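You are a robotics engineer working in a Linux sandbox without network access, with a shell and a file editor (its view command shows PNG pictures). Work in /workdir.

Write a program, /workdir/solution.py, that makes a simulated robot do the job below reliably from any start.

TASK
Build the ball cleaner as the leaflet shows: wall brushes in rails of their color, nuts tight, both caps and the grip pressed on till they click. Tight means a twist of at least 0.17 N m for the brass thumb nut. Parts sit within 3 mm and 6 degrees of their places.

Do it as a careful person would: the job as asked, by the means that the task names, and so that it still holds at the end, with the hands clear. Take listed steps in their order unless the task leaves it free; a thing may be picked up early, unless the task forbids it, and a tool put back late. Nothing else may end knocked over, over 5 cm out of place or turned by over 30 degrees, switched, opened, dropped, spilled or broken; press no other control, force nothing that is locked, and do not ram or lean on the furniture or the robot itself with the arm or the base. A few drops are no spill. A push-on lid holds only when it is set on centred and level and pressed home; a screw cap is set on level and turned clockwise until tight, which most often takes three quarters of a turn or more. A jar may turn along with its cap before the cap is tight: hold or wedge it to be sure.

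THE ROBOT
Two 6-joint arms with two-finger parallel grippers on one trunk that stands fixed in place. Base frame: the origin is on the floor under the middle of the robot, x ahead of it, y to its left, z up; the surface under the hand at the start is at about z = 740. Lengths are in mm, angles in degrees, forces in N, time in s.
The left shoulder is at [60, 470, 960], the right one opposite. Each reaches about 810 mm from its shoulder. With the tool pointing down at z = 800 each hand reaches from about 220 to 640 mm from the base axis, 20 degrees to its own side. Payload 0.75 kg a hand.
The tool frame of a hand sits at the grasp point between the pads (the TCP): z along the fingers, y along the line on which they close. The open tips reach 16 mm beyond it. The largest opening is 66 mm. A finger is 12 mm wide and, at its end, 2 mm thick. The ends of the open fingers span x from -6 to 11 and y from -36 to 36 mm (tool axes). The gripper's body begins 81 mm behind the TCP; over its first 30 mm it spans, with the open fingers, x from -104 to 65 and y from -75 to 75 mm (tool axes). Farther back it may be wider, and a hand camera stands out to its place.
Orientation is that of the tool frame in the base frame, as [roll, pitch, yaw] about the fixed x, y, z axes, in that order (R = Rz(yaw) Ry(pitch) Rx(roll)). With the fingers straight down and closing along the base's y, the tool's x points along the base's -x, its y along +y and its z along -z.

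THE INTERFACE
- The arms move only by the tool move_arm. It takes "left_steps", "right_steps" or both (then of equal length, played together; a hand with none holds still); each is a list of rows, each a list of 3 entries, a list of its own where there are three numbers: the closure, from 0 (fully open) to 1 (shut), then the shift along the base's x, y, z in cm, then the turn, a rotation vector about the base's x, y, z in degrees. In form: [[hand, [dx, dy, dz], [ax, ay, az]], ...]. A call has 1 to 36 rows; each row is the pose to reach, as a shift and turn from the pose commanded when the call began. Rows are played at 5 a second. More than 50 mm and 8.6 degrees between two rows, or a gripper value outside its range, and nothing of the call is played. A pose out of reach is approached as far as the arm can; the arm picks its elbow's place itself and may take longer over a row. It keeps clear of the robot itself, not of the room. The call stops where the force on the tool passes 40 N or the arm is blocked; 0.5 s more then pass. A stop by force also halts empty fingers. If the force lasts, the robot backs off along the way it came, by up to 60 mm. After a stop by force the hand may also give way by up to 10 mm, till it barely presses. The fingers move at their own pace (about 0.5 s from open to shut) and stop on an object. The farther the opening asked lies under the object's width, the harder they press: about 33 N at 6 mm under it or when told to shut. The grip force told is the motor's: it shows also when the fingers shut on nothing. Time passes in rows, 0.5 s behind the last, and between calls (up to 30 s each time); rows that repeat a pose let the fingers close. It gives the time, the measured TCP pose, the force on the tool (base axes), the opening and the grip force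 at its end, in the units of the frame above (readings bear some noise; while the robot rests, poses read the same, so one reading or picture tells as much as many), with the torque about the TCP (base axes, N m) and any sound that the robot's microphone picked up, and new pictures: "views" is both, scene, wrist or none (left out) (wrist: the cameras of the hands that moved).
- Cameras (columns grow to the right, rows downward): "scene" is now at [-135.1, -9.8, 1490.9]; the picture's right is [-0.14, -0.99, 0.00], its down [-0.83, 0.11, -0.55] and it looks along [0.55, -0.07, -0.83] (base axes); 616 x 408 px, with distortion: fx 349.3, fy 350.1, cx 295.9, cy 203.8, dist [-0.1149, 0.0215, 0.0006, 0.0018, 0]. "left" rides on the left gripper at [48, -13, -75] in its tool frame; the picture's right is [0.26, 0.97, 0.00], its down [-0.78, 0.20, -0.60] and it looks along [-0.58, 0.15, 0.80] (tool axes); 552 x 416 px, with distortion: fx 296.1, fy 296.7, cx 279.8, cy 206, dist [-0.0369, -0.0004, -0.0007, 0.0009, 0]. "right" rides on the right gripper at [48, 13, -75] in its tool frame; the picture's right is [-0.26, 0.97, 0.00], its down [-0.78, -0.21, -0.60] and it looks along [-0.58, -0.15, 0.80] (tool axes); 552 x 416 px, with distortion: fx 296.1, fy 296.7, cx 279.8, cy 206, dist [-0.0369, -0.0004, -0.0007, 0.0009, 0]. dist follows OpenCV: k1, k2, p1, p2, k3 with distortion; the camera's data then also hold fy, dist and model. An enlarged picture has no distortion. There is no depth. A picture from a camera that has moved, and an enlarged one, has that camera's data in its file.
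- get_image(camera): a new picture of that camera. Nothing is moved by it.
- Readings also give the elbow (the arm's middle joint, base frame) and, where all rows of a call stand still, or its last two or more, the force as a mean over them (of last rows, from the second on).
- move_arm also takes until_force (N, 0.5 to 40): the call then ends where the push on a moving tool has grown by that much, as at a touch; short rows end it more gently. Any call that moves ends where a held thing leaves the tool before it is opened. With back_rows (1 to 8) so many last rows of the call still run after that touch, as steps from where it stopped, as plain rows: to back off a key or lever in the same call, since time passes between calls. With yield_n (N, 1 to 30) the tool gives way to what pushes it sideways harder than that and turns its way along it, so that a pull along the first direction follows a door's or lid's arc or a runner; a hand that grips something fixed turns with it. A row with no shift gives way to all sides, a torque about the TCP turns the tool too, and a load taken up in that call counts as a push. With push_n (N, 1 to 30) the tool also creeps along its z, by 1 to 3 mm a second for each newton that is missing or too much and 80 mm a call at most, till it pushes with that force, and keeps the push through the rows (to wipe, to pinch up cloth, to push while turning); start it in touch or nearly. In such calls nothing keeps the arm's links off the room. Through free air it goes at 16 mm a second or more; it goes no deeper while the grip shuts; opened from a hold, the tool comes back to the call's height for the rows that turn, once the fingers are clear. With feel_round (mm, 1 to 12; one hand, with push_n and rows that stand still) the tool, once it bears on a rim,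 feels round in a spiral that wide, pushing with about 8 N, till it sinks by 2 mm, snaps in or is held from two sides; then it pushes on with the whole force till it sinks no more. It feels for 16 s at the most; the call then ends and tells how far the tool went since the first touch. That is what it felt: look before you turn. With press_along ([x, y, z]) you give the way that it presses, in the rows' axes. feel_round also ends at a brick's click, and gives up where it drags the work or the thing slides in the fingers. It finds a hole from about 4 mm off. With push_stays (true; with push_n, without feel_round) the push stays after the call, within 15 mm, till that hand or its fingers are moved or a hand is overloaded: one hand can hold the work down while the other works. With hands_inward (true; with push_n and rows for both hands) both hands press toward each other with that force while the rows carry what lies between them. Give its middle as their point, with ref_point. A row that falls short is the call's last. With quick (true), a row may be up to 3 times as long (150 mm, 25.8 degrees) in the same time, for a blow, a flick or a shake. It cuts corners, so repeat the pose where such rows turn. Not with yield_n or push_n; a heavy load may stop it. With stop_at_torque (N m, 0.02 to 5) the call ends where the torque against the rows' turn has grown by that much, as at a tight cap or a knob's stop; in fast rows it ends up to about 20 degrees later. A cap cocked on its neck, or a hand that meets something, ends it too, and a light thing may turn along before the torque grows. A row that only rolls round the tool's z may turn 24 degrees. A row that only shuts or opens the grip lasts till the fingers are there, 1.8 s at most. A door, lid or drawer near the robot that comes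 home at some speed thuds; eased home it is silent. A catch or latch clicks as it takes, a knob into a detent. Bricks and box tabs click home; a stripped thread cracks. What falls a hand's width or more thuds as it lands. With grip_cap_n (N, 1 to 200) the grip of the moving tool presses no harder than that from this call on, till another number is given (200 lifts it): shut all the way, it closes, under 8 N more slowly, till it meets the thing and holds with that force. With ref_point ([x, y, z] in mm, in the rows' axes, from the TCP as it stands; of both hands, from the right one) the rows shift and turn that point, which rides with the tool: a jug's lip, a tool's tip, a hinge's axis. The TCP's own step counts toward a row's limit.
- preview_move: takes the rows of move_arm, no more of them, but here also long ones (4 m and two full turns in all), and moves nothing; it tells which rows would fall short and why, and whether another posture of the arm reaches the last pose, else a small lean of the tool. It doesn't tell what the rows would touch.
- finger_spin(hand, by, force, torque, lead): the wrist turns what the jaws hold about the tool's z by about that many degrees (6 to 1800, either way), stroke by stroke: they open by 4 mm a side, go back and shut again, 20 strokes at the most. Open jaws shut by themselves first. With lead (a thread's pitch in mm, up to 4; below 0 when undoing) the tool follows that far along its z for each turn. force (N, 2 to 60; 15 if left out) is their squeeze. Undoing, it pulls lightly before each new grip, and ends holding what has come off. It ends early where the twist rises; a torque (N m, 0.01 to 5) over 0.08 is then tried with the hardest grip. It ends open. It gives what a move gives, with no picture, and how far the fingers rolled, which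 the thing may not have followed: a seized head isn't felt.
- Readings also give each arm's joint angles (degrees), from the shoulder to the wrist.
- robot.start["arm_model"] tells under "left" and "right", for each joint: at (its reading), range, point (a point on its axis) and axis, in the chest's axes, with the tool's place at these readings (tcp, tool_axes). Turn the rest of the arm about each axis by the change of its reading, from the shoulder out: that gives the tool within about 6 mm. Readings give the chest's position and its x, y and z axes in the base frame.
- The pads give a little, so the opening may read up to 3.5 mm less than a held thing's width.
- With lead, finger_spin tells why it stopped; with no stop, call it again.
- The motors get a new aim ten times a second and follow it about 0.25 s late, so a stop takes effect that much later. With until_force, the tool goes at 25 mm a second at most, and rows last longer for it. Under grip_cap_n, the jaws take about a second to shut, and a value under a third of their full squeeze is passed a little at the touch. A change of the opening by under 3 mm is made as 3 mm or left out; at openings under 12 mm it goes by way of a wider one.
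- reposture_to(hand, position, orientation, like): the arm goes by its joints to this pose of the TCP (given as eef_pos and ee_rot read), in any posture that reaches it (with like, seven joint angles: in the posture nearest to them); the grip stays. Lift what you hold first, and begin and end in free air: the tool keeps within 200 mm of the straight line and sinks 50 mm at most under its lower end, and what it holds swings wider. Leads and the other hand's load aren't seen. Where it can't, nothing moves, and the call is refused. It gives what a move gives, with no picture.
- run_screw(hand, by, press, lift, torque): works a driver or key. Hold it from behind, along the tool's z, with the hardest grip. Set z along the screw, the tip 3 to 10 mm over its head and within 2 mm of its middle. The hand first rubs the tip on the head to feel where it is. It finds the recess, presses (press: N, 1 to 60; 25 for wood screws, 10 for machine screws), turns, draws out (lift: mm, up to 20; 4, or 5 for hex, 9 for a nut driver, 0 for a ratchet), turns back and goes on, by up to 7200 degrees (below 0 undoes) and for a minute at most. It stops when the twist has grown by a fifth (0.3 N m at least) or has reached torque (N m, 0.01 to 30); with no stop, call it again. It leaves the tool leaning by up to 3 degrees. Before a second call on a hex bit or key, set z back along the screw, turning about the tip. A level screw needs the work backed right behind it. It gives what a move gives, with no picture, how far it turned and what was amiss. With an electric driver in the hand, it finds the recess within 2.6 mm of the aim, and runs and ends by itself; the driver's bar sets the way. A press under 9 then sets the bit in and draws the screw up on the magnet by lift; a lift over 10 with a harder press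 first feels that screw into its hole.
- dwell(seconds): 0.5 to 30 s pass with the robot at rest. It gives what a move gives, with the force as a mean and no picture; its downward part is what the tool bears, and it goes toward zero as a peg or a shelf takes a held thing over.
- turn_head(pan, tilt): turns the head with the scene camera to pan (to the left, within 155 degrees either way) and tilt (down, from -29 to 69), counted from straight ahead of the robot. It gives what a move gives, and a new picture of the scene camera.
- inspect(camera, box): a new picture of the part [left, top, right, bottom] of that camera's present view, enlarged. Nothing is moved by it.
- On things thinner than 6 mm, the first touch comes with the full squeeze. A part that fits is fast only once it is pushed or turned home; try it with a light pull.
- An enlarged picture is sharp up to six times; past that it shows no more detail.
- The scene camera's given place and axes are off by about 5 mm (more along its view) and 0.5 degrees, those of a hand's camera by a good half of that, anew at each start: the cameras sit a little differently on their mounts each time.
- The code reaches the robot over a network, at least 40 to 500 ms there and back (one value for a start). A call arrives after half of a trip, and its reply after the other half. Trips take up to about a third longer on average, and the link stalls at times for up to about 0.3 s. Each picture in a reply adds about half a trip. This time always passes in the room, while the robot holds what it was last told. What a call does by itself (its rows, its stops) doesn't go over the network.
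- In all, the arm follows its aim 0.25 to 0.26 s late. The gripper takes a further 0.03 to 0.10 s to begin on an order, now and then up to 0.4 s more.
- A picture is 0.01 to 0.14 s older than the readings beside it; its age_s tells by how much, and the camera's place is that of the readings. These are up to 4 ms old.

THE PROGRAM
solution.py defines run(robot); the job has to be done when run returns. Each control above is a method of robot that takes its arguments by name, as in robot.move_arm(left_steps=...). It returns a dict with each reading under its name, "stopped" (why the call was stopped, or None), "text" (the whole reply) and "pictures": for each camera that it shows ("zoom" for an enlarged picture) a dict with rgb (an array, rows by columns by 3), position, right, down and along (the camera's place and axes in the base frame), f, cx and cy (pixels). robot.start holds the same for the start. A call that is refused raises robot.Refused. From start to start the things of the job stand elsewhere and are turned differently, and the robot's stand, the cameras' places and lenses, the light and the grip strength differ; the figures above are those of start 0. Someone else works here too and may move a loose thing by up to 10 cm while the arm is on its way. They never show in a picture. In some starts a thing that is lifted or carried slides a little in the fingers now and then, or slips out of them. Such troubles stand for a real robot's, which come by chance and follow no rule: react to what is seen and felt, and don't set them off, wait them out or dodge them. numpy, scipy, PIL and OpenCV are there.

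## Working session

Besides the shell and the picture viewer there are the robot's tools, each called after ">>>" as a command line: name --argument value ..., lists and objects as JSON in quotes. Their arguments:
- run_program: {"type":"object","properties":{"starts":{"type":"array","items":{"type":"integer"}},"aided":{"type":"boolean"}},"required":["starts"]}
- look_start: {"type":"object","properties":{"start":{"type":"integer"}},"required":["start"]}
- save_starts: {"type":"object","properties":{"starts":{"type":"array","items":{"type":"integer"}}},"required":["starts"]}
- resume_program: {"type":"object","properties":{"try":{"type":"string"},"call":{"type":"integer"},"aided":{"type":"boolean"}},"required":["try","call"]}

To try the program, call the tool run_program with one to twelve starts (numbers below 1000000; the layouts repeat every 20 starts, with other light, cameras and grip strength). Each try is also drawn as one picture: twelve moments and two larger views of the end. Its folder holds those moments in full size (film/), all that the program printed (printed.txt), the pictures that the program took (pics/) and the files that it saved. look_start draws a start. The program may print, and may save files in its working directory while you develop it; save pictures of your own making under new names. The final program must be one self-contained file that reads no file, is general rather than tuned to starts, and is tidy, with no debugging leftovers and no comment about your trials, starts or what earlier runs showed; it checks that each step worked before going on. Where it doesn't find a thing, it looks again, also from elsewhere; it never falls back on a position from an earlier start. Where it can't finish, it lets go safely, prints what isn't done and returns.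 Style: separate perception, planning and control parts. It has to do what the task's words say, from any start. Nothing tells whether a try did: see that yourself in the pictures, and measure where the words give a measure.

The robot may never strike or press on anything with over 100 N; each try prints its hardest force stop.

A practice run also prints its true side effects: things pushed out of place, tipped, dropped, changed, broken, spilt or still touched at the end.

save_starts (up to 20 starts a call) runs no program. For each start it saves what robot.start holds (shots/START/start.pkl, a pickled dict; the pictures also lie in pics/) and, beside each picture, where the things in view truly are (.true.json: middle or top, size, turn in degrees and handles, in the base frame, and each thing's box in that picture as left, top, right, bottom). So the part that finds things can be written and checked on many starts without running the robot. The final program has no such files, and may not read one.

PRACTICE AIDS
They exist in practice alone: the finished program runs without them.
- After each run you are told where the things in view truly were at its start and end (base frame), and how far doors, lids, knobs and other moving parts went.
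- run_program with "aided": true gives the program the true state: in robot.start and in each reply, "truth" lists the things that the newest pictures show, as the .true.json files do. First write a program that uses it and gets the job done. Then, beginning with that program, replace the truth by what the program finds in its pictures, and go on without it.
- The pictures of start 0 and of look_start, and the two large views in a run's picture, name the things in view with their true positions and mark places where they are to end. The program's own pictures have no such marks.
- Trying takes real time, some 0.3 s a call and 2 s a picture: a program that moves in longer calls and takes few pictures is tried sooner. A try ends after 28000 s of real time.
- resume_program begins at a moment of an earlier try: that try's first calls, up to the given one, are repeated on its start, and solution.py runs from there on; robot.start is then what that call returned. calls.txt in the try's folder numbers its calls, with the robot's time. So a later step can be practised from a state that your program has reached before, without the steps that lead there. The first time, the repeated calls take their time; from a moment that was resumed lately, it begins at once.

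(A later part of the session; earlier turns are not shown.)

```bash
cd /workdir && cat src/c_vision.py src/d_belief.py
```

```text
# =============================================================================
# Perception: fitting the models to pictures
# =============================================================================

Fit = namedtuple("Fit", "pose cov share count")


class Picture:
    """One picture with its lens, the camera's pose as read, and its edges."""

    def __init__(self, data):
        self.rgb = np.asarray(data["rgb"])
        self.focal = np.array([data["f"], data.get("fy") or data["f"]])
        self.centre = np.array([data["cx"], data["cy"]])
        self.dist = np.zeros(5) if data.get("dist") is None else np.asarray(data["dist"], float)
        axes = np.column_stack([data["right"], data["down"], data["along"]])
        self.read = pose(data["position"], Rotation.from_matrix(axes).as_matrix())
        self.size = np.array(self.rgb.shape[1::-1])
        self.smooth = cv2.GaussianBlur(self.rgb.astype(np.float32), (0, 0), 0.7)
        tones = 40 * np.log(self.smooth + 40)
        slopes = [cv2.Sobel(tones, cv2.CV_32F, *axis, scale=0.125) for axis in ((1, 0), (0, 1))]
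        self.tensor = [(slopes[a] * slopes[b]).sum(2) for a, b in ((0, 0), (0, 1), (1, 1))]
        self.grain = max(0.25, float(np.sqrt(np.percentile((self.tensor[0] + self.tensor[2])[::3, ::3], 50))))
        self._likeness = {}

    def project(self, points):
        x, y = (points[:, :2] / np.maximum(points[:, 2:], 1)).T
        k1, k2, p1, p2, _ = self.dist
        r2 = np.minimum(x * x + y * y, 3.0)
        gain = 1 + r2 * (k1 + r2 * k2)
        bent = np.c_[x * gain + 2 * p1 * x * y + p2 * (r2 + 2 * x * x),
                     y * gain + 2 * p2 * x * y + p1 * (r2 + 2 * y * y)]
        return bent * self.focal + self.centre

    def shows(self, points, margin=3):
        pixels = self.project(points)
        return (points[:, 2] > 20) & np.all((pixels > margin) & (pixels < self.size - 1 - margin), axis=1)

    @cached_property
    def gaps(self):
        """For eight edge directions, each pixel's distance from the nearest such edge."""
        xx, xy, yy = (cv2.GaussianBlur(part, (0, 0), 0.8) for part in self.tensor)
        strength = np.sqrt(np.hypot(xx - yy, 2 * xy))
        angle = 0.5 * np.arctan2(2 * xy, xx - yy)
        slopes = [(100 * strength * f(angle)).astype(np.int16) for f in (np.cos, np.sin)]
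        limit = 100 * (0.5 + 1.5 * self.grain)
        edges = cv2.Canny(*slopes, 0.7 * limit, limit, L2gradient=True) > 0
        marks = [edges & (np.abs(wrap(np.degrees(angle) - 22.5 * k, 180)) < 20) for k in range(8)]
        return np.stack([cv2.distanceTransform((~mark).astype(np.uint8), cv2.DIST_L2, 3) for mark in marks])

    def indices(self, points):
        """Rows and columns of the pixels in which points of any array shape lie."""
        pixels = np.clip(self.project(points.reshape(-1, 3)) + 0.5, 0, self.size - 1).astype(int)
        return pixels[:, 1].reshape(points.shape[:-1]), pixels[:, 0].reshape(points.shape[:-1])

    def likeness(self, name, white):
        """How much each pixel looks like a colour, from 0 to 1."""
        if name not in self._likeness:
            colour, balanced = COLOURS[name], (self.smooth + 1) / white.astype(np.float32)
            brightness = balanced.mean(2)
            off = np.square(balanced / brightness[..., None] - np.float32(colour.tint)).sum(2) / colour.slack ** 2
            beyond = (brightness - np.clip(brightness, colour.dark, colour.bright)) / 0.07
            self._likeness[name] = np.exp(-off ** 2 - beyond ** 2)
        return self._likeness[name]

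    def colour_share(self, points, colours, white):
        """How well points, along the last axis of an array, show their colours."""
        rows, columns = self.indices(points)
        return np.mean([self.likeness(name, white)[rows[..., i], columns[..., i]]
                        for i, name in enumerate(colours)], axis=0)

    def edges_across(self, pixels, normals, reach):
        """Offsets and weights of the five strongest edges on a line across each pixel."""
        steps = np.arange(-reach - 2, reach + 3, dtype=np.float32)
        tones = 0
        for side in (-1.5, 0, 1.5):
            origins = pixels + side * normals[:, ::-1] * (1, -1)
            xs, ys = ((origins[:, k, None] + normals[:, k, None] * steps).astype(np.float32) for k in (0, 1))
            tones = tones + cv2.remap(self.smooth, xs, ys, cv2.INTER_LINEAR, borderMode=cv2.BORDER_REPLICATE)
        tones = tones * 40 / (tones.mean(1, keepdims=True) + 120)
        slope = np.linalg.norm(tones[:, 2:] - tones[:, :-2], axis=2) / 2
        before, here, after = slope[:, :-2], slope[:, 1:-1], slope[:, 2:]
        peaks = np.where((here > before) & (here >= after), here, 0)
        offsets = steps[2:-2] + 0.5 * (before - after) / np.minimum(before - 2 * here + after, -1e-6)
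        best = np.argsort(-peaks, axis=1)[:, :5]
        peaks = np.maximum(np.take_along_axis(peaks, best, 1) - self.grain, 0) ** 2
        weights = peaks / (peaks + (0.4 + self.grain) ** 2) * (peaks / (peaks[:, :1] + 1e-9)) ** 0.15
        return np.where(peaks > 0, np.take_along_axis(offsets, best, 1), 99), weights


class Outline:
    """The edge points of a rigid group of models that a camera sees.

    `members` are (model, pose in the group) and `blockers` are (model, pose in the camera's frame).
    """

    def __init__(self, picture, members, placed, blockers=(), limit=700):
        self.picture = picture
        eye = inverse(placed)[:3, 3]
        found = []
        for model, where in members:
            points, tangents, beside = model.edges(apply(inverse(where), eye))
            found.append((apply(where, points), tangents @ where[:3, :3].T, apply(where, beside)))
        points, tangents, beside = (np.vstack(column) for column in zip(*found))
        seen = np.flatnonzero(picture.shows(apply(placed, points)))
        seen = seen[thinned(len(seen), 2 * limit)]
        hiding = [member for member in members if isinstance(member[0], Model)]
        for model, where in hiding + [(model, inverse(placed) @ at) for model, at in blockers]:
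            if len(seen):
                local = inverse(where)
                seen = seen[~model.hides(apply(local, beside[seen]), apply(local, eye))]
        seen = seen[thinned(len(seen), limit)]
        self.points, self.tangents = points[seen], tangents[seen]

    def __len__(self):
        return len(self.points)

    def view(self, placed):
        """Pixels, edge normals, and the pixels' motion for each unit of twist."""
        spots = apply(placed, self.points)
        pixels = self.picture.project(spots)
        by_shift = np.stack([self.picture.project(spots + 0.01 * axis) - pixels
                             for axis in placed[:3, :3].T], axis=2) / 0.01
        by_turn = np.radians(np.cross(self.points[:, None], by_shift))
        runs = np.einsum("nij,nj->ni", by_shift, self.tangents)
        normals = runs[:, ::-1] * (1, -1) / (np.linalg.norm(runs, axis=1, keepdims=True) + 1e-9)
        return pixels, normals, np.concatenate([by_shift, by_turn], axis=2)


def thinned(count, limit):
    """Indices of at most `limit` of `count` things, spread over all of them."""
    return np.sort(np.random.default_rng(0).permutation(count)[:limit])


def sector(normals):
    return np.round(np.degrees(np.arctan2(normals[:, 1], normals[:, 0])) / 22.5).astype(int) % 8


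def sweep(picture, white, model, rest, turns, spots, step):
    """Tries a resting model at many spots and turns of its ground, all in the camera's frame.

    Returns the likely poses of the ground, the best first.
    """
    middle, tried = spots.mean(0), []
    slack = 1.5 + step * picture.focal[0] / middle[2]
    for rotation in turns:
        ground = pose(middle, rotation)
        points, colours = model.surface(inverse(ground @ rest)[:3, 3], 40)
        points = apply(rest, points) @ rotation.T
        rough = picture.colour_share(spots[:, None] + points[:8], colours[:8], white)
        likely = spots[np.argsort(-rough)[:max(60, len(spots) // 12)]]
        outline = Outline(picture, [(model, rest)], ground, limit=90)
        if len(outline):
            pixels = picture.indices(likely[:, None] + outline.points @ rotation.T)
            gaps = picture.gaps[(sector(outline.view(ground)[1]), *pixels)]
            scores = picture.colour_share(likely[:, None] + points, colours, white) \
                + np.maximum(1 - gaps / slack, 0).mean(1)
            tried += [(scores[i], pose(likely[i], rotation)) for i in np.argsort(-scores)[:30]]
    return [ground for score, ground in sorted(tried, key=lambda entry: -entry[0]) if score > 0.6]


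def colour_fit(picture, white, model, placed):
    """How well a model's colours show on it, and how well just beside it, where they should not."""
    eye = inverse(placed)[:3, 3]
    points, colours = model.surface(eye, 240)
    steps = np.cross(points - eye, np.random.default_rng(0).standard_normal(points.shape))
    beside = points + 6 * steps / np.linalg.norm(steps, axis=1, keepdims=True)
    free = np.flatnonzero(~model.trace(np.tile(eye, (len(points), 1)), 2 * beside - eye).any(1))
    return (picture.colour_share(apply(placed, points), colours, white),
            picture.colour_share(apply(placed, beside[free]), [colours[i] for i in free], white) if len(free) else 0)


def search(outline, placed, cov, keep=4):
    """Draws poses from the prior and returns the few whose edges lie nearest to the picture's."""
    picture, random = outline.picture, np.random.default_rng(0)
    pixels, normals, motion = (part[thinned(len(outline), 200)] for part in outline.view(placed))
    root = np.linalg.cholesky(cov)
    motion = (motion @ root).astype(np.float32)
    scatter = np.sqrt(np.square(motion).sum((1, 2)).mean())
    direction = sector(normals)

    def cost(draws, slack):
        spots = pixels[:, :, None] + motion @ draws.T.astype(np.float32) + 0.5
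        xs, ys = (np.clip(spots[:, k].astype(int), 0, picture.size[k] - 1) for k in (0, 1))
        gaps = np.minimum(picture.gaps[direction[:, None], ys, xs] / slack, 1)
        return gaps.mean(0) + 0.004 * np.square(draws).sum(1)

    def distinct(draws, costs, count, apart):
        order = np.argsort(costs)[:400]
        draws, shifts = draws[order], motion[::10] @ draws[order].T
        free, chosen = np.ones(len(draws), bool), []
        while free.any() and len(chosen) < count:
            chosen.append(np.argmax(free))
            free &= np.sqrt(np.square(shifts - shifts[..., chosen[-1], None]).sum(1).mean(0)) > apart
        return draws[chosen]

    draws = 1.3 * random.standard_normal((2500, 6))
    draws[0] = 0
    slack = max(3.0, 0.35 * scatter)
    seeds = distinct(draws, cost(draws, slack), 10, 0.7 * slack)
    stiffness = np.einsum("nij,nik->jk", motion, motion) / len(motion)
    while True:
        step = np.linalg.cholesky(np.linalg.inv(stiffness / (0.3 * slack) ** 2 + 4 * np.eye(6)))
        slack = max(2.5, 0.75 * slack)
        draws = seeds[:, None] + random.standard_normal((len(seeds), 80, 6)) @ step.T
        draws[:, 0] = seeds
        costs = cost(draws.reshape(-1, 6), slack).reshape(len(seeds), -1)
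        seeds = draws[np.arange(len(seeds)), costs.argmin(1)]
        if slack == 2.5:
            return [root @ seed for seed in distinct(seeds, costs.min(1), keep, 2.0)]


def refine(outline, prior, cov, twist, windows=(2.5, 1.8, 1.2, 0.9)):
    """Pulls the outline onto the nearest edges; returns the twist, its information and the support."""
    stiffness = np.linalg.inv(cov)
    for window in windows:
        pixels, normals, motion = outline.view(prior @ twist_pose(twist))
        offsets, strengths = outline.picture.edges_across(pixels, normals, int(3 * window) + 1)
        rows = np.einsum("ni,nij->nj", normals, motion)
        worth = min(1.0, 60 / len(outline)) / 0.6 ** 2
        change = np.zeros(6)
        for _ in range(4):
            nearness = strengths * np.exp(-0.5 * np.square((offsets - (rows @ change)[:, None]) / window))
            weights = worth * nearness / (nearness.sum(1, keepdims=True) + 0.15)
            information = rows.T @ (rows * weights.sum(1, keepdims=True))
            pull = rows.T @ (weights * offsets).sum(1)
            change = np.linalg.solve(information + stiffness, pull - stiffness @ twist)
        twist = twist + change
    return twist, information, float(nearness.max(1).mean())


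def fit(picture, members, prior, cov, blockers=()):
    """The pose of a group of models in the camera's frame, from a prior with its covariance.

    The result's share tells how much of the outline lies on edges of the picture.
    """
    outline = Outline(picture, members, prior, blockers)
    if len(outline) < 12:
        return Fit(prior, cov, 0.0, len(outline))
    stiffness = np.linalg.inv(cov)
    tries = [refine(outline, prior, cov, seed) for seed in [np.zeros(6)] + search(outline, prior, cov)]
    twist = max(tries, key=lambda found: found[2] - 0.004 * found[0] @ stiffness @ found[0])[0]
    outline = Outline(picture, members, prior @ twist_pose(twist), blockers)
    if len(outline) < 12:
        return Fit(prior, cov, 0.0, len(outline))
    twist, information, share = refine(outline, prior, cov, twist, (1.8, 1.2, 0.9, 0.9))
    return Fit(prior @ twist_pose(twist), np.linalg.inv(information + stiffness), share, len(outline))


# =============================================================================
# Perception: what is believed about all poses, with their errors
# =============================================================================


class Belief:
    """One Kalman filter over the errors of the arms, the cameras and the things."""

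    def __init__(self):
        self.cov = np.zeros((0, 0))
        self.owners = []

    def add(self, owner, cov):
        slot = slice(len(self.cov), len(self.cov) + len(cov))
        self.cov = block_diag(self.cov, cov)
        self.owners.append(owner)
        return slot

    def redefine(self, slot, rows, cov=0):
        """Makes some errors a mix of the present ones, plus new noise."""
        change = np.eye(len(self.cov))
        change[slot] = rows
        self.cov = change @ self.cov @ change.T
        self.cov[slot, slot] += cov

    def learn(self, rows, before, shift, after):
        """Takes in that a mix of errors with covariance `before` is `shift`, with covariance `after`."""
        gain = self.cov @ rows.T @ np.linalg.inv(before)
        self.cov -= gain @ (before - after) @ gain.T
        self.cov = (self.cov + self.cov.T) / 2
        change = gain @ shift
        for owner in self.owners:
            owner.correct(change[owner.slot])


class Frame:
    """A frame that rides on another one; the belief holds the error of its pose there."""

    def __init__(self, belief, parent, local, cov):
        self.belief, self.parent, self.local = belief, parent, local
        self.slot = belief.add(self, cov)

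    @property
    def pose(self):
        return self.parent.pose @ self.local if self.parent else self.local

    def rows(self):
        """How the belief's errors move this frame, in its own axes."""
        rows = np.zeros((6, len(self.belief.cov)))
        rows[:, self.slot] = np.eye(6)
        return rows + adjoint(inverse(self.local)) @ self.parent.rows() if self.parent else rows

    def correct(self, change):
        self.local = self.local @ twist_pose(change)

    def seen_from(self, other):
        """Its pose in another frame, and how the belief's errors change that."""
        local = inverse(other.pose) @ self.pose
        return local, self.rows() - adjoint(inverse(local)) @ other.rows()

    def ride_on(self, parent):
        self.local, rows = self.seen_from(parent)
        self.parent = parent
        self.belief.redefine(self.slot, rows)

    def shift(self, offset):
        """Moves the frame by an offset in its own axes, and its errors with it."""
        self.local = self.local @ offset
        self.belief.redefine(self.slot, adjoint(inverse(offset)) @ np.eye(len(self.belief.cov))[self.slot])

    def put(self, parent, local, cov):
        """Forgets what was known of it."""
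        self.parent, self.local = parent, local
        self.belief.redefine(self.slot, 0, cov)

    def loosen(self, cov):
        self.belief.cov[self.slot, self.slot] += cov

    def constrain(self, mixes, shifts, sigmas):
        """Takes in that some mixes of its own twist have the given values, within `sigmas`."""
        rows = np.zeros((len(mixes), len(self.belief.cov)))
        rows[:, self.slot] = mixes
        before = rows @ self.belief.cov @ rows.T + spread(*sigmas)
        self.belief.learn(rows, before, np.asarray(shifts, float), 0 * before)


class Thing(Frame):
    """A part, a board or the tub; it has no parent as long as it is not found.

    `doubt` is the covariance of how it may shift unnoticed, `grasp` tells how it was last held,
    `fast` whether it is screwed or pressed on, and `misses` where a hand has looked for it in vain.
    """

    def __init__(self, belief, name):
        super().__init__(belief, None, np.eye(4), np.eye(6))
        self.name = name
        self.period, self.share, self.model = KINDS[name]
        self.size = np.linalg.norm(self.model.high - self.model.low)
        self.doubt, self.grasp, self.fast, self.misses = None, None, False, []

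    @property
    def root(self):
        """The lowest thing of the stack that it stands in."""
        return self.parent.root if isinstance(self.parent, Thing) else self

    @property
    def corners(self):
        return apply(self.pose, np.where(CUBE > 0, self.model.high, self.model.low))

    @property
    def top(self):
        return apply(self.pose, self.model.points)[:, 2].max()

    def lose(self):
        """Takes it to be missing; its pose then tells where it was last."""
        self.put(None, self.pose, np.eye(6))

    def miss(self):
        """Notes that a hand did not find it where it was believed to be."""
        if not self.fast:
            self.misses.append(self.pose)
            self.lose()

    def rides_on(self, frame):
        return self.parent is frame or isinstance(self.parent, Thing) and self.parent.rides_on(frame)


class Chain:
    """The kinematics of one arm, as the robot gives them."""

    JOINTS = [0, 1, 3, 4, 5, 6]

    def __init__(self, model, chest):
        self.rest, self.limits = (np.array(model[key])[self.JOINTS] for key in ("at", "range"))
        self.points = apply(chest, np.array(model["point"])[self.JOINTS])
        self.axes = np.array(model["axis"])[self.JOINTS] @ chest[:3, :3].T
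        self.axes /= np.linalg.norm(self.axes, axis=1, keepdims=True)
        tool_axes = Rotation.from_matrix(np.transpose(model["tool_axes"])).as_matrix()
        self.tool = chest @ pose(model["tcp"], tool_axes)

    def links(self, joints):
        """The tool's pose, and a point on each joint's axis with its direction."""
        moved, points, axes = np.eye(4), [], []
        for point, axis, angle in zip(self.points, self.axes, joints - self.rest):
            points.append(apply(moved, point))
            axes.append(moved[:3, :3] @ axis)
            rotation = turn(axis * angle)
            moved = moved @ pose(point - rotation @ point, rotation)
        return moved @ self.tool, np.array(points), np.array(axes)

    def forward(self, joints):
        """The tool's pose, and its twist in its own axes for a degree of each joint."""
        tool, points, axes = self.links(joints)
        shifts = np.radians(np.cross(axes, tool[:3, 3] - points))
        return tool, np.hstack([shifts @ tool[:3, :3], axes @ tool[:3, :3]]).T

    def levers(self, joints):
        """The lever with which the hand's weight turns each joint."""
        tool, points, axes = self.links(joints)
        return -np.cross(axes, apply(tool, (0, 0, -110)) - points)[:, 2]

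    def guess(self, goal):
        """An elbow-up posture from which to solve for a pose."""
        def bearing(tool):
            away = apply(tool, (0, 0, -200)) - self.points[0]
            return np.degrees(np.arctan2(away[1], away[0]))

        swing = self.rest[0] + wrap(bearing(goal) - bearing(self.tool)) * self.axes[0, 2]
        joints = np.array([swing, 35, 90, 0, 55, 0])
        tool, motion = self.forward(joints)
        joints[5] = yaw_of(inverse(tool) @ goal) * motion[5, 5]
        return joints

    def solve(self, goal, joints):
        """Joint angles near `joints` that give this pose, or None."""
        joints, worth = np.array(joints, float), np.array([1, 1, 1, 3, 3, 3.0])
        for _ in range(40):
            tool, motion = self.forward(joints)
            miss, motion = worth * pose_twist(inverse(tool) @ goal), worth[:, None] * motion
            if np.abs(miss).max() < 0.01:
                return joints
            step = np.linalg.solve(motion.T @ motion + 0.01 * np.eye(6), motion.T @ miss)
            joints += step * min(1, 25 / np.abs(step).max())
            joints[2] = max(joints[2], self.limits[2, 0])
        return None


class Linkage:
    """Where an arm's wrist truly is: its joint readings with errors that are learnt from pictures.

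    Each joint has a fixed offset, a sag under its load, and a rest that drifts as the arm moves.
    """

    OFFSET = np.array([1.5, 1.5, 1.5, 2.5, 2.5, 2.5])
    SAG = np.array([0.01, 1.0, 1.0, 1.5, 1.5, 0.01])
    DRIFT = np.array([0.15, 0.15, 0.2, 0.35, 0.35, 0.35])

    def __init__(self, belief, chain, joints):
        self.belief, self.chain, self.joints = belief, chain, joints
        self.errors = np.zeros((3, 6))
        self.slot = belief.add(self, spread(*self.OFFSET, *self.SAG, *self.DRIFT))
        self._pose = None

    def shares(self, joints):
        """How much of each kind of error each joint shows in this posture."""
        return np.array([np.ones(6), self.chain.levers(joints) / (400, 400, 300, 100, 100, 100), np.ones(6)])

    def true_joints(self, joints):
        return joints + (self.errors * self.shares(joints)).sum(0)

    @property
    def pose(self):
        if self._pose is None:
            self._pose = self.chain.links(self.true_joints(self.joints))[0]
        return self._pose

    def rows(self):
        motion = self.chain.forward(self.true_joints(self.joints))[1]
        rows = np.zeros((6, len(self.belief.cov)))
        rows[:, self.slot] = np.hstack([motion * share for share in self.shares(self.joints)])
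        return rows

    def correct(self, change):
        self.errors += change.reshape(3, 6)
        self._pose = None

    def read(self, joints):
        kept = np.exp(-np.linalg.norm(joints - self.joints) / 60)
        drift = slice(self.slot.stop - 6, self.slot.stop)
        self.belief.redefine(drift, kept * np.eye(len(self.belief.cov))[drift],
                             (1 - kept ** 2) * spread(*self.DRIFT))
        self.errors[2] *= kept
        self.joints, self._pose = joints, None

    def solve(self, goal, guess):
        """The readings at which the wrist truly has this pose, or None."""
        true = self.chain.solve(goal, self.true_joints(guess))
        if true is None:
            return None
        joints = true
        for _ in range(2):
            joints = joints + true - self.true_joints(joints)
        return joints
```

```bash
cd /workdir && cat src/e_scene.py
```

```text
# =============================================================================
# Perception: finding and following the things in pictures
# =============================================================================

Shot = namedtuple("Shot", "picture camera")
Area = namedtuple("Area", "middle half")
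# How a thing lies on its patch of ground, and how far it may be off that.
Stance = namedtuple("Stance", "rest slack fallen")
Sighting = namedtuple("Sighting", "score ground stance shot")
TABLE_HEIGHT = 740.0
TABLE = Area((500, 0), (250, 560))
TILES = [Area((x, y), (165, 210)) for x in (310, 610) for y in (0, 390, -390)]
GOOD_SCORE, FINGERS_SHARE, ENOUGH_POINTS = 0.98, 0.6, 25
BASES = ("board", "tub")
BEARERS = (*BASES, "floor brush", "lid")
FALLEN_SLACK = spread(0, 0, 1.5, 4, 4, 0)


def standing(shift, yaw):
    """Covariance of a thing that stands flat."""
    return spread(shift, shift, 0.15, 0.08, 0.08, yaw)


def laid_out(thing):
    """The stance in which a thing stands in the kit."""
    height = ON_PEGS.get(thing.name, 0)
    return Stance(upright(z=height), spread(0, 0, 4, 0.3, 0.3, 0) * bool(height), False)


def alike(first, second, distance, any_yaw=False):
    """Tells whether two poses are within a distance, and turned about the same way."""
    change = np.linalg.norm(first - second, axis=0)
    return change[3] < distance and change[2 * any_yaw:3].max() < 0.43


def grid(area, step):
    """Spots that cover an area."""
    axes = [np.arange(centre - reach, centre + reach + step / 2, step) for centre, reach in zip(*area)]
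    return np.array(np.meshgrid(*axes)).reshape(2, -1).T


def on_table(area, step):
    return np.insert(grid(area, step), 2, TABLE_HEIGHT, axis=1)


def table_colour(shot):
    """The colour that the bare table has in a picture, beside which all others are judged."""
    spots = apply(inverse(shot.camera.pose), on_table(TABLE, 12))
    samples = shot.picture.smooth[shot.picture.indices(spots[shot.picture.shows(spots)])]
    blueness = samples[:, 2] / samples.sum(1)
    pale = samples.sum(1) > 0.8 * np.median(samples.sum(1))
    return np.median(samples[pale & (blueness >= np.percentile(blueness[pale], 65))], axis=0)


class Scene:
    """The things on the table and the three cameras that see them."""

    def __init__(self, body, belief):
        self.body, self.belief = body, belief
        self.table = Frame(belief, None, upright(z=TABLE_HEIGHT), spread(0.01, 0.01, 2, 0.01, 0.01, 0.01))
        self.neck = Frame(belief, None, np.eye(4), np.eye(6))
        self.head = Frame(belief, self.neck, np.eye(4), spread(5, 5, 8, 0.5, 0.5, 0.5))
        self.kit = [Thing(belief, name) for name in KIT]
        self.tub = self.kit[KIT.index("tub")]
        self.overview, self.white = None, None

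    @property
    def things(self):
        return [thing for thing in self.kit if thing.root.parent]

    @property
    def missing(self):
        return [thing for thing in self.kit if not thing.parent]

    def named(self, name):
        return [thing for thing in self.things if thing.name == name]

    def turning_with(self, thing):
        """What rides on the rotor, the topmost first, if a thing is the rotor or one of those."""
        riders = [rider for rider in self.things for rotor in self.named("rotor") if rider.rides_on(rotor)]
        return sorted(riders, key=lambda rider: -rider.top) if thing.name == "rotor" or thing in riders else []

    def turn_head(self, pan, tilt):
        self.overview = Picture(self.body.call("turn_head", pan=pan, tilt=tilt)["pictures"]["scene"])
        self.neck.put(None, self.overview.read, spread(1, 1, 1, 0.15, 0.15, 0.15))
        self.white = table_colour(Shot(self.overview, self.head))

    def hand_shot(self, arm):
        reply = self.body.call("get_image", camera=arm.side)
        return Shot(Picture(reply["pictures"][arm.side]), arm.camera)

    def zoom(self, points, margin=15):
        """An enlarged scene picture that shows some points."""
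        spots = apply(inverse(self.head.pose), points)
        pixels, size = self.overview.project(spots), self.overview.size
        half = np.ptp(pixels, axis=0) / 2 + margin * self.overview.focal / spots[:, 2].mean()
        half = size / 2 * np.clip(np.max(2 * half / size), 1 / 7, 1)
        middle = np.clip((pixels.min(0) + pixels.max(0)) / 2, half, size - half)
        box = np.r_[middle - half, middle + half].round().astype(int).tolist()
        return Shot(Picture(self.body.call("inspect", camera="scene", box=box)["pictures"]["zoom"]), self.head)

    def blockers(self, shot, seen=()):
        """All that can hide the things `seen`, in the camera's frame."""
        lumps = [(thing.model, thing.pose) for thing in self.things if thing not in seen and thing.name != "board"]
        for arm in self.body.arms:
            lumps += [(lump, arm.tool.pose @ at) for lump, at in fingers(arm.width)]
            lumps += [] if shot.camera is arm.camera else arm.lumps()
        to_camera = inverse(shot.camera.pose)
        return [(lump, to_camera @ at) for lump, at in lumps + [(TRUNK, np.eye(4))]]

    def match(self, shot, frame, members, blockers, least, doubt=None):
        """Fits models that ride on a frame to a picture; learns from a fit with the `least` share and returns it.

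        Where the frame fits clearly better once `doubt` is allowed for, it is taken to have shifted.
        """
        prior, rows = frame.seen_from(shot.camera)
        points = np.vstack([apply(at, model.points) for model, at in members])
        sight = np.r_[(points.min(0) + points.max(0)) / 2 - inverse(prior)[:3, 3], 0, 0, 0]
        sight *= 0.001 + 0.15 / np.linalg.norm(np.ptp(points, axis=0))
        cov = rows @ self.belief.cov @ rows.T + spread(0.1, 0.1, 0.1, 0.1, 0.1, 0.1) + np.outer(sight, sight)
        found = fit(shot.picture, members, prior, cov, blockers)
        if doubt is not None and found.share < 0.8 and found.count >= ENOUGH_POINTS:
            shifted = fit(shot.picture, members, prior, cov + doubt, blockers)
            if shifted.share > max(found.share + 0.08, least + 0.04) and shifted.count >= ENOUGH_POINTS:
                frame.loosen(doubt)
                found, cov = shifted, cov + doubt
        if found.share >= least:
            self.belief.learn(rows, cov, pose_twist(inverse(prior) @ found.pose), found.cov)
        return found

    def measure(self, shot, thing, doubt=None):
        """Measures a thing, and the tub or a board with what stands firmly on it.

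        Tells whether it is there, or None if it is hidden.
        """
        group = [thing] + [other for other in self.things
                           if other.parent is thing and thing.parent is self.table and other.name != "rotor"]
        members = [(member.model, inverse(thing.pose) @ member.pose) for member in group]
        found = self.match(shot, thing, members, self.blockers(shot, group), thing.share,
                           thing.doubt if doubt is None else doubt)
        return True if found.share >= thing.share else False if found.count >= ENOUGH_POINTS else None

    def calibrate(self, arm, picture):
        """Finds how a hand's camera sits, from its view of its own fingers."""
        found = self.match(Shot(picture, arm.camera), arm.tool, fingers(arm.width), (), FINGERS_SHARE)
        return found.share >= FINGERS_SHARE

    def realign(self, shot, thing):
        """Tells apart the turns at which a thing looks nearly the same; returns by how much it was mistaken."""
        turns, detail = LOOKALIKES[thing.name]
        placed, blockers = thing.seen_from(shot.camera)[0], self.blockers(shot, [thing])
        cov = spread(0.3, 0.3, 0.5, 0.2, 0.2, 1.5)
        best = max(turns, key=lambda yaw: fit(shot.picture, [(detail, np.eye(4))], placed @ upright(yaw=yaw), cov,
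                                              blockers + [(thing.model, placed @ upright(yaw=yaw))]).share)
        thing.shift(upright(yaw=best))
        return best

    @property
    def bearers(self):
        """The things on which a fallen part may come to lie."""
        return [thing for thing in self.things if thing.name in BEARERS and tilt_of(thing.pose) < 10]

    def support(self, spots, bearers):
        """The height of the table and of each of some things over each spot."""
        heights = [np.full(len(spots), self.table.pose[2, 3])]
        for bearer in bearers:
            local = apply(inverse(bearer.pose), np.insert(spots, 2, bearer.pose[2, 3], axis=1))
            heights.append(bearer.pose[2, 3] + bearer.model.top(local[:, :2]))
        return np.array(heights)

    def explained(self, shot, points):
        """Tells for points in the camera's frame whether a known thing shows there instead."""
        met = np.zeros(len(points), bool)
        for thing in self.things:
            if thing.name != "board":
                local = inverse(thing.pose) @ shot.camera.pose
                ends = points * (1.008 if thing.name in BEARERS else 2)
                met |= thing.model.trace(np.tile(local[:3, 3], (len(points), 1)), apply(local, ends)).any(1)
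        return met

    def seeds(self, shot, white, thing, area, stance):
        """Yields the likely poses of the ground under a thing in some stance, with their covariance."""
        to_camera, step = inverse(shot.camera.pose), max(3.0, thing.size / 45)
        spots = grid(area, step)
        bearers = [] if thing.name in BASES else self.bearers if stance.fallen else self.named("board")
        spots = apply(to_camera, np.c_[spots, self.support(spots, bearers).max(0)])
        spots = spots[shot.picture.shows(spots)]
        period = thing.period if abs(stance.rest[2, 2]) > 0.999 else 360
        yaw_step = max(6.0, np.degrees(3 * step / thing.size))
        turns = [to_camera[:3, :3] @ turn((0, 0, yaw)) for yaw in np.arange(0, period or 1, yaw_step)]
        cov = stance.slack + spread(step, step, 0.3, 0.3, 0.3, 0.6 * yaw_step if period else 0.01)
        tried = []
        for ground in sweep(shot.picture, white, thing.model, stance.rest, turns, spots, step) if len(spots) else ():
            points = apply(ground @ stance.rest, thing.model.surface(inverse(ground @ stance.rest)[:3, 3], 60)[0])
            if not any(alike(ground, other, thing.size / 4) for other in tried) \
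                    and (thing.name == "board" or self.explained(shot, points).mean() < 0.6):
                tried.append(ground)
                yield ground, cov

    def judge(self, shot, white, thing, stance, ground, cov):
        """Fits a thing to a picture from a guess, and scores how well its edges and colours show."""
        blockers = self.blockers(shot, [other for other in self.things if not stance.fallen])
        for _ in range(2):
            found = fit(shot.picture, [(thing.model, stance.rest)], ground, cov, blockers)
            ground = found.pose
        inside, beside = colour_fit(shot.picture, white, thing.model, ground @ stance.rest)
        placed = shot.camera.pose @ ground
        score = found.share + 0.6 * inside - 0.5 * beside + 0.2 * (thing.name in BASES) \
            - 0.1 * sum(alike(placed @ stance.rest, miss, 6, not thing.period) for miss in thing.misses)
        return Sighting(score if inside > 0.5 and found.share > thing.share else score - 1, placed, stance, shot)

    def sightings(self, shot, thing, area, stances):
        """The poses in an area at which a picture seems to show a thing, the best first."""
        white = self.white if shot.camera is self.head else table_colour(shot)
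        found = [self.judge(shot, white, thing, stance, *seed)
                 for stance in stances for seed in islice(self.seeds(shot, white, thing, area, stance), 5)]
        return sorted(found, key=lambda sighting: -sighting.score)

    def accept(self, thing, sightings):
        """Takes a thing to lie at the best of some sightings if that is good; tells whether it is."""
        score, placed, stance, shot = max(sightings, key=lambda sighting: sighting.score, default=[0] * 4)
        if score < GOOD_SCORE:
            return False
        boards = [] if thing.name in BASES else self.named("board")
        index = self.support(placed[None, :2, 3], boards).argmax()
        parent = ([self.table] + boards)[index]
        local = inverse(parent.pose) @ placed
        if not stance.fallen:
            local = upright(*local[:2, 3], parent.model.high[2] if index else 0, yaw_of(local) if thing.period else 0)
        yaw = 4 if thing.period or stance.fallen else 0.01
        thing.put(parent, local @ stance.rest, carried(inverse(stance.rest), standing(12, yaw) + stance.slack))
        thing.doubt = carried(inverse(stance.rest), standing(4, yaw))
        self.measure(shot, thing)
        return True

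    def comb(self, views, things):
        """Looks for things that stand as they are laid out, in some shots with the area to search in each."""
        in_vain = set()
        for thing in things:
            if thing.name in in_vain or not self.accept(thing, [
                    found for shot, area in views for found in self.sightings(shot, thing, area, [laid_out(thing)])]):
                in_vain.add(thing.name)

    def hunt(self, thing, shot, area, hints):
        """Looks for a thing that may have fallen, in an area and at some poses; tells whether it is found.

        What the head sees is checked in close-ups.
        """
        stances = [laid_out(thing)] + [Stance(rest, FALLEN_SLACK, True) for rest in rests(thing.name)]
        found = self.sightings(shot, thing, area, stances)
        if shot.camera is self.head:
            reach, spots = 0.6 * thing.size * CUBE, []
            for sighting in found:
                if all(np.linalg.norm(sighting.ground[:3, 3] - spot) > 25 for spot in spots):
                    spots.append(sighting.ground[:3, 3])
            found = [close for spot in spots[:3]
                     for close in self.sightings(self.zoom(spot + reach), thing, Area(spot[:2], (15, 15)), stances)]
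            stance = Stance(np.eye(4), spread(1.5, 1.5, 5, 3, 3, 3), True)
            found += [self.judge(self.zoom(apply(hint, reach)), self.white, thing, stance,
                                 inverse(self.head.pose) @ hint, stance.slack) for hint in hints]
        return self.accept(thing, found)

    def review(self, base):
        """Takes a close look at the tub or a board, and at what is on it; what is gone is then missing."""
        shot = self.zoom(np.vstack([base.corners, base.corners + 50 * UP]), 5)
        if self.measure(shot, base) is False:
            shot = self.zoom(base.corners, 110)
            if not self.measure(shot, base, standing(45, 12)):
                base.lose()
        for thing in self.things:
            if thing.parent is base and base is not self.tub and self.measure(shot, thing) is False:
                thing.lose()
        return shot

    def survey(self):
        """Checks from the head where the things are, and looks over the boards for those that are missing."""
        self.comb([(Shot(self.overview, self.head), TABLE)], [base for base in self.missing if base.name in BASES])
        for tub in self.named("tub"):
            self.review(tub)
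        views = [(self.review(board), Area(board.pose[:2, 3], np.ptp(board.corners, axis=0)[:2] / 2))
                 for board in self.named("board")]
        self.comb(views, [thing for thing in self.missing if thing.grasp is None])
```

```bash
cd /workdir && cat src/ea_plan.py
```

```text
# =============================================================================
# Planning: where each part goes, and how it is held on the way
# =============================================================================


class Halt(Exception):
    """Something cannot be done; the text says what."""


class Mishap(Halt):
    """Something did not go as expected, and is worth another try."""


class Grasp:
    """How a part is held, in its own frame; `flat` faces also fix its turn in the fingers."""

    def __init__(self, spot, yaw, lean, width, flat, cost):
        self.width, self.flat, self.cost = width, flat, cost
        self.frame, self.tool = upright(*spot, yaw), hand_pose(spot, yaw, lean)
        self.opening = min(OPEN, width + 18) if width else 0


class Place(namedtuple("Place", "base seat entry leave")):
    """A seat on a base; a part meets it at the height `entry`, and is brought down to `leave`."""

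    @property
    def pose(self):
        return self.base.pose @ self.seat

    def offset_of(self, part):
        """How far a part is from the seat, along the axes of the base."""
        return (inverse(self.base.pose) @ part.pose - self.seat)[:3, 3]

    def tool_for(self, part, height, aside=(0, 0)):
        """The tool's pose that holds a part at a height over the seat."""
        return self.base.pose @ pose((*aside, height)) @ self.seat @ inverse(part.local)


TURNS = [upright(yaw=yaw) for yaw in range(0, 360, 20)]
USUAL_LEANS = (0, 10, 18, 26, 34, 42)
# The leans with which a part that lies on its side or on its head is taken and turned up.
TURNING_LEANS = (-25, -40, 50, -50, 63, -63, 90, -90, 135, -135, 180)


def grasps(spots, width, flat=False, leans=USUAL_LEANS, best=0):
    """Grasps at spots that are given as (spot, yaw, cost)."""
    return [Grasp(spot, yaw, lean, width, flat, cost + abs(lean - best) / 10)
            for spot, yaw, cost in spots for lean in leans]


def all_round(height, cost=0):
    return [((0, 0, height), yaw, cost) for yaw in range(0, 360, 20)]


def round_grasps(height, width, fallen_height):
    """Grasps on a round part: the usual ones, and dearer ones for when it has fallen over."""
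    return grasps(all_round(height), width) + grasps(all_round(fallen_height, 4), width, leans=(*TURNING_LEANS, 40))


BRUSH_GRASPS = grasps([((-1, 0, 55), 0, 0), ((1, 0, 55), 180, 3)], 40, True, (-20, -10, *USUAL_LEANS), 18) \
    + grasps([((x, 0, 54), yaw, 6) for x in (0, -5) for yaw in (0, 180)], 40, True, (*TURNING_LEANS[:8], 42))
GRASPS = {
    "floor brush": grasps(all_round(20), 23),
    "red wall brush": BRUSH_GRASPS,
    "blue wall brush": BRUSH_GRASPS,
    "rotor": grasps(all_round(60), 12) + grasps(all_round(55, 4), 12, leans=TURNING_LEANS[:8]),
    "seal ring": grasps([((*polar(75, ear + side * 24), height), ear + side * 114, cost)
                         for ear in (0, 110, -110) for side in (-1, 1) for height, cost in ((3, 0), (7, 4))], 9, True),
    "lid": grasps([((*PORT, 13), yaw, cost) for yaw, cost in ((30, 0), (-30, 0), (0, 1), (150, 2), (-150, 2))], 49),
    "nut": round_grasps(11, 25, 10),
    "port cap": round_grasps(9, 58, 5),
    "bushing": round_grasps(15, 30, 11),
    "crank": grasps([((0, -16, 9), -90, 0), ((0, -16, 9), 90, 3)], 22.5, True)
    + grasps([((*CRANK_PIN, 25), yaw, 6) for yaw in (0, 180)], 8, leans=(*TURNING_LEANS[:8], 0, 42)),
    "shaft cap": round_grasps(9, 20.6, 7),
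    "grip": round_grasps(22, 21.6, 22),
}
# The wrist turns a nut about the tool's own axis.
SPIN_HEIGHT = 11.5
SPINS = grasps([((*polar(-PINCH[0], yaw), SPIN_HEIGHT), yaw, 0) for yaw in range(0, 360, 20)], 25, leans=(0,))
TUB_BY_WALL = grasps([((-74.5, 0, 68), yaw, cost) for yaw, cost in ((-90, 0), (90, 0.5))], 9, True, (15, 26, 34))
TUB_BY_POST = grasps([((0, 0, 44), yaw, 0) for yaw in (-90, 90)], 8, leans=(0, 10, 18))


def pokes(part):
    """Ways to set shut fingertips on the top of a part."""
    return grasps(all_round(part.model.high[2] + TIP), 0, leans=(0, 10))


def swivels(grip):
    """Grasps in which the grip can tip along with the crank that it stands on."""
    return [grasp for grasp in grasps(all_round(22), 21.6, leans=(0, 10))
            if abs((grip.local @ grasp.tool)[0, 1]) > 0.97]


# A step sets a part on one of some seats of its base, and leaves it "loose", "pressed" or "screwed".
Step = namedtuple("Step", "part base seats entry leave finish")
LEAFLET = [
    Step("floor brush", "tub", [upright(z=FLOOR)], POST_TOP - FLOOR, 0, "loose"),
    *[Step(f"{colour} wall brush", "tub", [upright(*polar(62.75, angle), FLOOR, angle)
                                           for angle in RAILS if RAILS[angle] == colour], RAIL_TOP - FLOOR, 18, "loose")
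      for colour in ("red", "blue", "red", "blue")],
    Step("rotor", "tub", [upright(z=40)], POST_TOP - 40, 0, "loose"),
    Step("seal ring", "tub", [upright(z=RIM)], STUD_TOP - RIM, 6, "loose"),
    Step("lid", "tub", [upright(z=RIM + 5)], STUD_TOP - RIM - 5, 1, "loose"),
    *[Step("nut", "tub", [upright(*at, RIM + 10) for at in STUDS], STUD_TOP - RIM - 10, 7, "screwed")] * 3,
    Step("port cap", "lid", [upright(*PORT, 9)], 8, 1, "pressed"),
    Step("bushing", "lid", [upright(z=-1.5)], 46.5, 0, "loose"),
    Step("crank", "rotor", [upright(z=69)], 18.5, 0, "loose"),
    Step("grip", "crank", [upright(*CRANK_PIN, CRANK_TOP)], 25, 7, "pressed"),
    Step("shaft cap", "rotor", [upright(z=81)], 6.5, 2.5, "pressed"),
]
# Here both hands reach all of the tub from straight above.
WORKPLACE = upright(292, -35, 0, 6)
BARE_TABLE = Area((370, 0), (120, 360))
# A held part is first looked at this far over the entry of its seat.
HOVER = 32


def handy(tool):
    """Tells whether a hand points downward with its fingers about level with each other."""
    return tool[2, 2] < -0.42 and abs(tool[2, 1]) < 0.35


class Planner:
    """Chooses the arm, the grasp and the seat, within reach and clear of all things."""

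    def __init__(self, arms, scene):
        self.arms, self.scene = arms, scene

    def clear(self, tool, opening, but):
        """Tells whether the hand at a pose is free of the trunk, the table and all things but one."""
        lumps = [(lump, tool @ at) for lump, at in fingers(opening)] + [(lump, tool) for lump in PALM]
        corners = np.vstack([apply(at, lump.vertices) for lump, at in lumps])
        bearers = [bearer for bearer in self.scene.bearers if bearer.name in ("board", "lid") and bearer is not but]
        if TRUNK.meets(corners, 20) or np.any(corners[:, 2] < self.scene.support(corners[:, :2], bearers).max(0) - 1):
            return False
        points = np.vstack([np.zeros((0, 3))] + [apply(thing.pose, thing.model.points) for thing in self.scene.things
                                                 if thing is not but and thing.name != "board"])
        points = points[np.linalg.norm(points - tool[:3, 3], axis=1) < 180]
        return not any(lump.meets(apply(inverse(at), points), 1.5) for lump, at in lumps)

    def reaches(self, arm, tool):
        """Tells whether an arm reaches a pose with its wrist neither straight nor rolled to its end."""
        joints = arm.posture(tool) if arm.stretch(tool) < arm.REACH - 6 else None
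        return joints is not None and abs(joints[5]) < 165 and abs(joints[3]) < 80 and joints[4] > 22

    def workable(self, arm, tool, rise, opening, but):
        """Tells whether an arm can come straight down to a pose from some height."""
        return self.reaches(arm, lifted(tool, rise)) and self.reaches(arm, tool) and self.clear(tool, opening, but)

    def awkwardness(self, arm, tool):
        """A cost for turning the wrist far and for reaching far."""
        away = tool[:3, 3] - arm.shoulder
        twist = wrap(yaw_of(tool @ DOWN) - np.degrees(np.arctan2(away[1], away[0])))
        return (twist / 130) ** 2 + (arm.stretch(tool) / 600) ** 4

    def holds(self, thing, where, choices):
        """Yields the workable ones of some grasps on a thing at a pose as (cost, arm, grasp), best first."""
        ranked = [(grasp.cost + self.awkwardness(arm, where @ grasp.tool), arm, grasp)
                  for grasp in choices if handy(where @ grasp.tool) for arm in self.arms]
        for cost, arm, grasp in sorted(ranked, key=lambda entry: entry[0]):
            if self.workable(arm, where @ grasp.tool, 50, grasp.opening, thing):
                yield cost, arm, grasp

    def hold(self, thing, choices):
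        """The best arm and grasp for a thing where it stands."""
        for _, arm, grasp in self.holds(thing, thing.pose, choices):
            return arm, grasp
        raise Halt(f"no hand can reach the {thing.name}")

    def delivery(self, arm, part, grasp, places, limit=np.inf):
        """The cost and the best of some places for a part that is held in some way, or None."""
        if not part.period:
            places = [place._replace(seat=place.seat @ spin) for place in places for spin in TURNS]
        ranked = [(self.awkwardness(arm, place.pose @ grasp.tool), place)
                  for place in places if handy(place.pose @ grasp.tool)]
        for cost, place in sorted(ranked, key=lambda entry: entry[0]):
            tool = lifted(place.pose @ grasp.tool, place.leave)
            if cost < limit and self.workable(arm, tool, place.entry + HOVER - place.leave, grasp.width + 8, part):
                return cost, place
        return None

    def direct(self, part, where, places):
        """The best arm and grasp to take a part from a pose to one of some places, or None."""
        best, least = None, np.inf
        for cost, arm, grasp in self.holds(part, where, [grasp for grasp in GRASPS[part.name] if handy(grasp.tool)]):
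            if cost >= least:
                break
            found = self.delivery(arm, part, grasp, places, least - cost)
            if found:
                best, least = (arm, grasp), cost + found[0]
        return best

    def seats(self, part, step):
        """The places of a step that no other part has taken."""
        bases = self.scene.named(step.base)
        if not bases:
            raise Mishap(f"the {step.base} is not in sight")
        places = [Place(bases[0], seat, step.entry, step.leave) for seat in step.seats]
        return [place for place in places if not any(
            twin is not part and twin.parent is place.base and np.linalg.norm(place.offset_of(twin)[:2]) < 15
            for twin in self.scene.named(part.name))]

    def sitting_poses(self, part, step):
        """The poses that a part may have once it is set on one of its seats."""
        return [lifted(place.pose, height) for place in (self.seats(part, step) if self.scene.named(step.base) else ())
                for height in {0, place.leave}]

    def stops(self, part):
        """Places on the bare table with room for a part and a hand; the more upright and the nearer first."""
        spots = grid(BARE_TABLE, 40)
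        size = np.abs(np.r_[part.model.low[:2], part.model.high[:2]]).max()
        for thing in self.scene.things:
            if thing is not part:
                local = apply(inverse(thing.pose), np.insert(spots, 2, thing.pose[2, 3], axis=1))
                outside = np.maximum(np.maximum(thing.model.low - local, local - thing.model.high), 0)
                spots = spots[np.linalg.norm(outside, axis=1) > size + (20 if thing.name == "board" else 45)]
        spots = sorted(spots, key=lambda spot: np.linalg.norm(spot - part.pose[:2, 3]))[::2][:10]
        return [Place(self.scene.table, upright(*spot, 0, yaw) @ rest, 0, 0) for rest in rests(part.name)
                for spot in spots for yaw in range(0, 360, 45 if part.period or abs(rest[2, 2]) < 0.999 else 360)]

    def detour(self, part, holds, places):
        """One of some arms and grasps with a stop on the table, if possible one that leads on to some places."""
        fallback = None
        for stop in self.stops(part):
            for arm, grasp in holds:
                found = self.delivery(arm, part, grasp, [stop])
                if found and (not places or self.direct(part, found[1].pose, places)):
                    return arm, grasp, found[1]
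                if found:
                    fallback = fallback or (arm, grasp, found[1])
                    break
        if fallback is None:
            raise Halt(f"no hand can bring the {part.name} anywhere")
        return fallback

    def pick(self, part, step):
        """The arm and the grasp that take a part to its seat, or else to a stop on the way there."""
        places = self.seats(part, step)
        return self.direct(part, part.pose, places) or self.detour(
            part, [hold[1:] for hold in islice(self.holds(part, part.pose, GRASPS[part.name]), 12)], places)[:2]

    def place(self, arm, part, places):
        """Where to bring a held part: to one of some places if its grasp will do, else to a stop."""
        found = self.delivery(arm, part, part.grasp, places)
        return found[1] if found else self.detour(part, [(arm, part.grasp)], places)[2]

    def seat_of(self, part, step):
        """The place of a step in which a part sits, or is as deep as it goes before it is made fast, or None."""
        highest = 0 if step.finish == "loose" else step.leave + 2
        for place in self.seats(part, step) if part.parent else ():
            off = inverse(place.pose) @ part.pose
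            if np.linalg.norm(off[:2, 3]) < 2.7 and -4 < off[2, 3] < highest + 2.7 \
                    and tilt_of(off) < 12 and (not part.period or abs(yaw_of(off)) < 5.5):
                return place
        return None

    def lookouts(self, spots):
        """Yields for each of some spots an arm, the pose from which its camera looks down on it, and the spot."""
        for spot in spots:
            arm = max(self.arms, key=lambda arm: arm.sign * spot[1])
            away = spot - arm.shoulder[:2]
            goals = [hand_pose((*spot, TABLE_HEIGHT), np.degrees(np.arctan2(away[1], away[0])), lean)
                     @ pose((25, 0, -190)) for lean in (0, 15, 30)]
            for goal in [goal for goal in goals if self.workable(arm, goal, 0, OPEN, None)][:1]:
                yield arm, goal, spot
```

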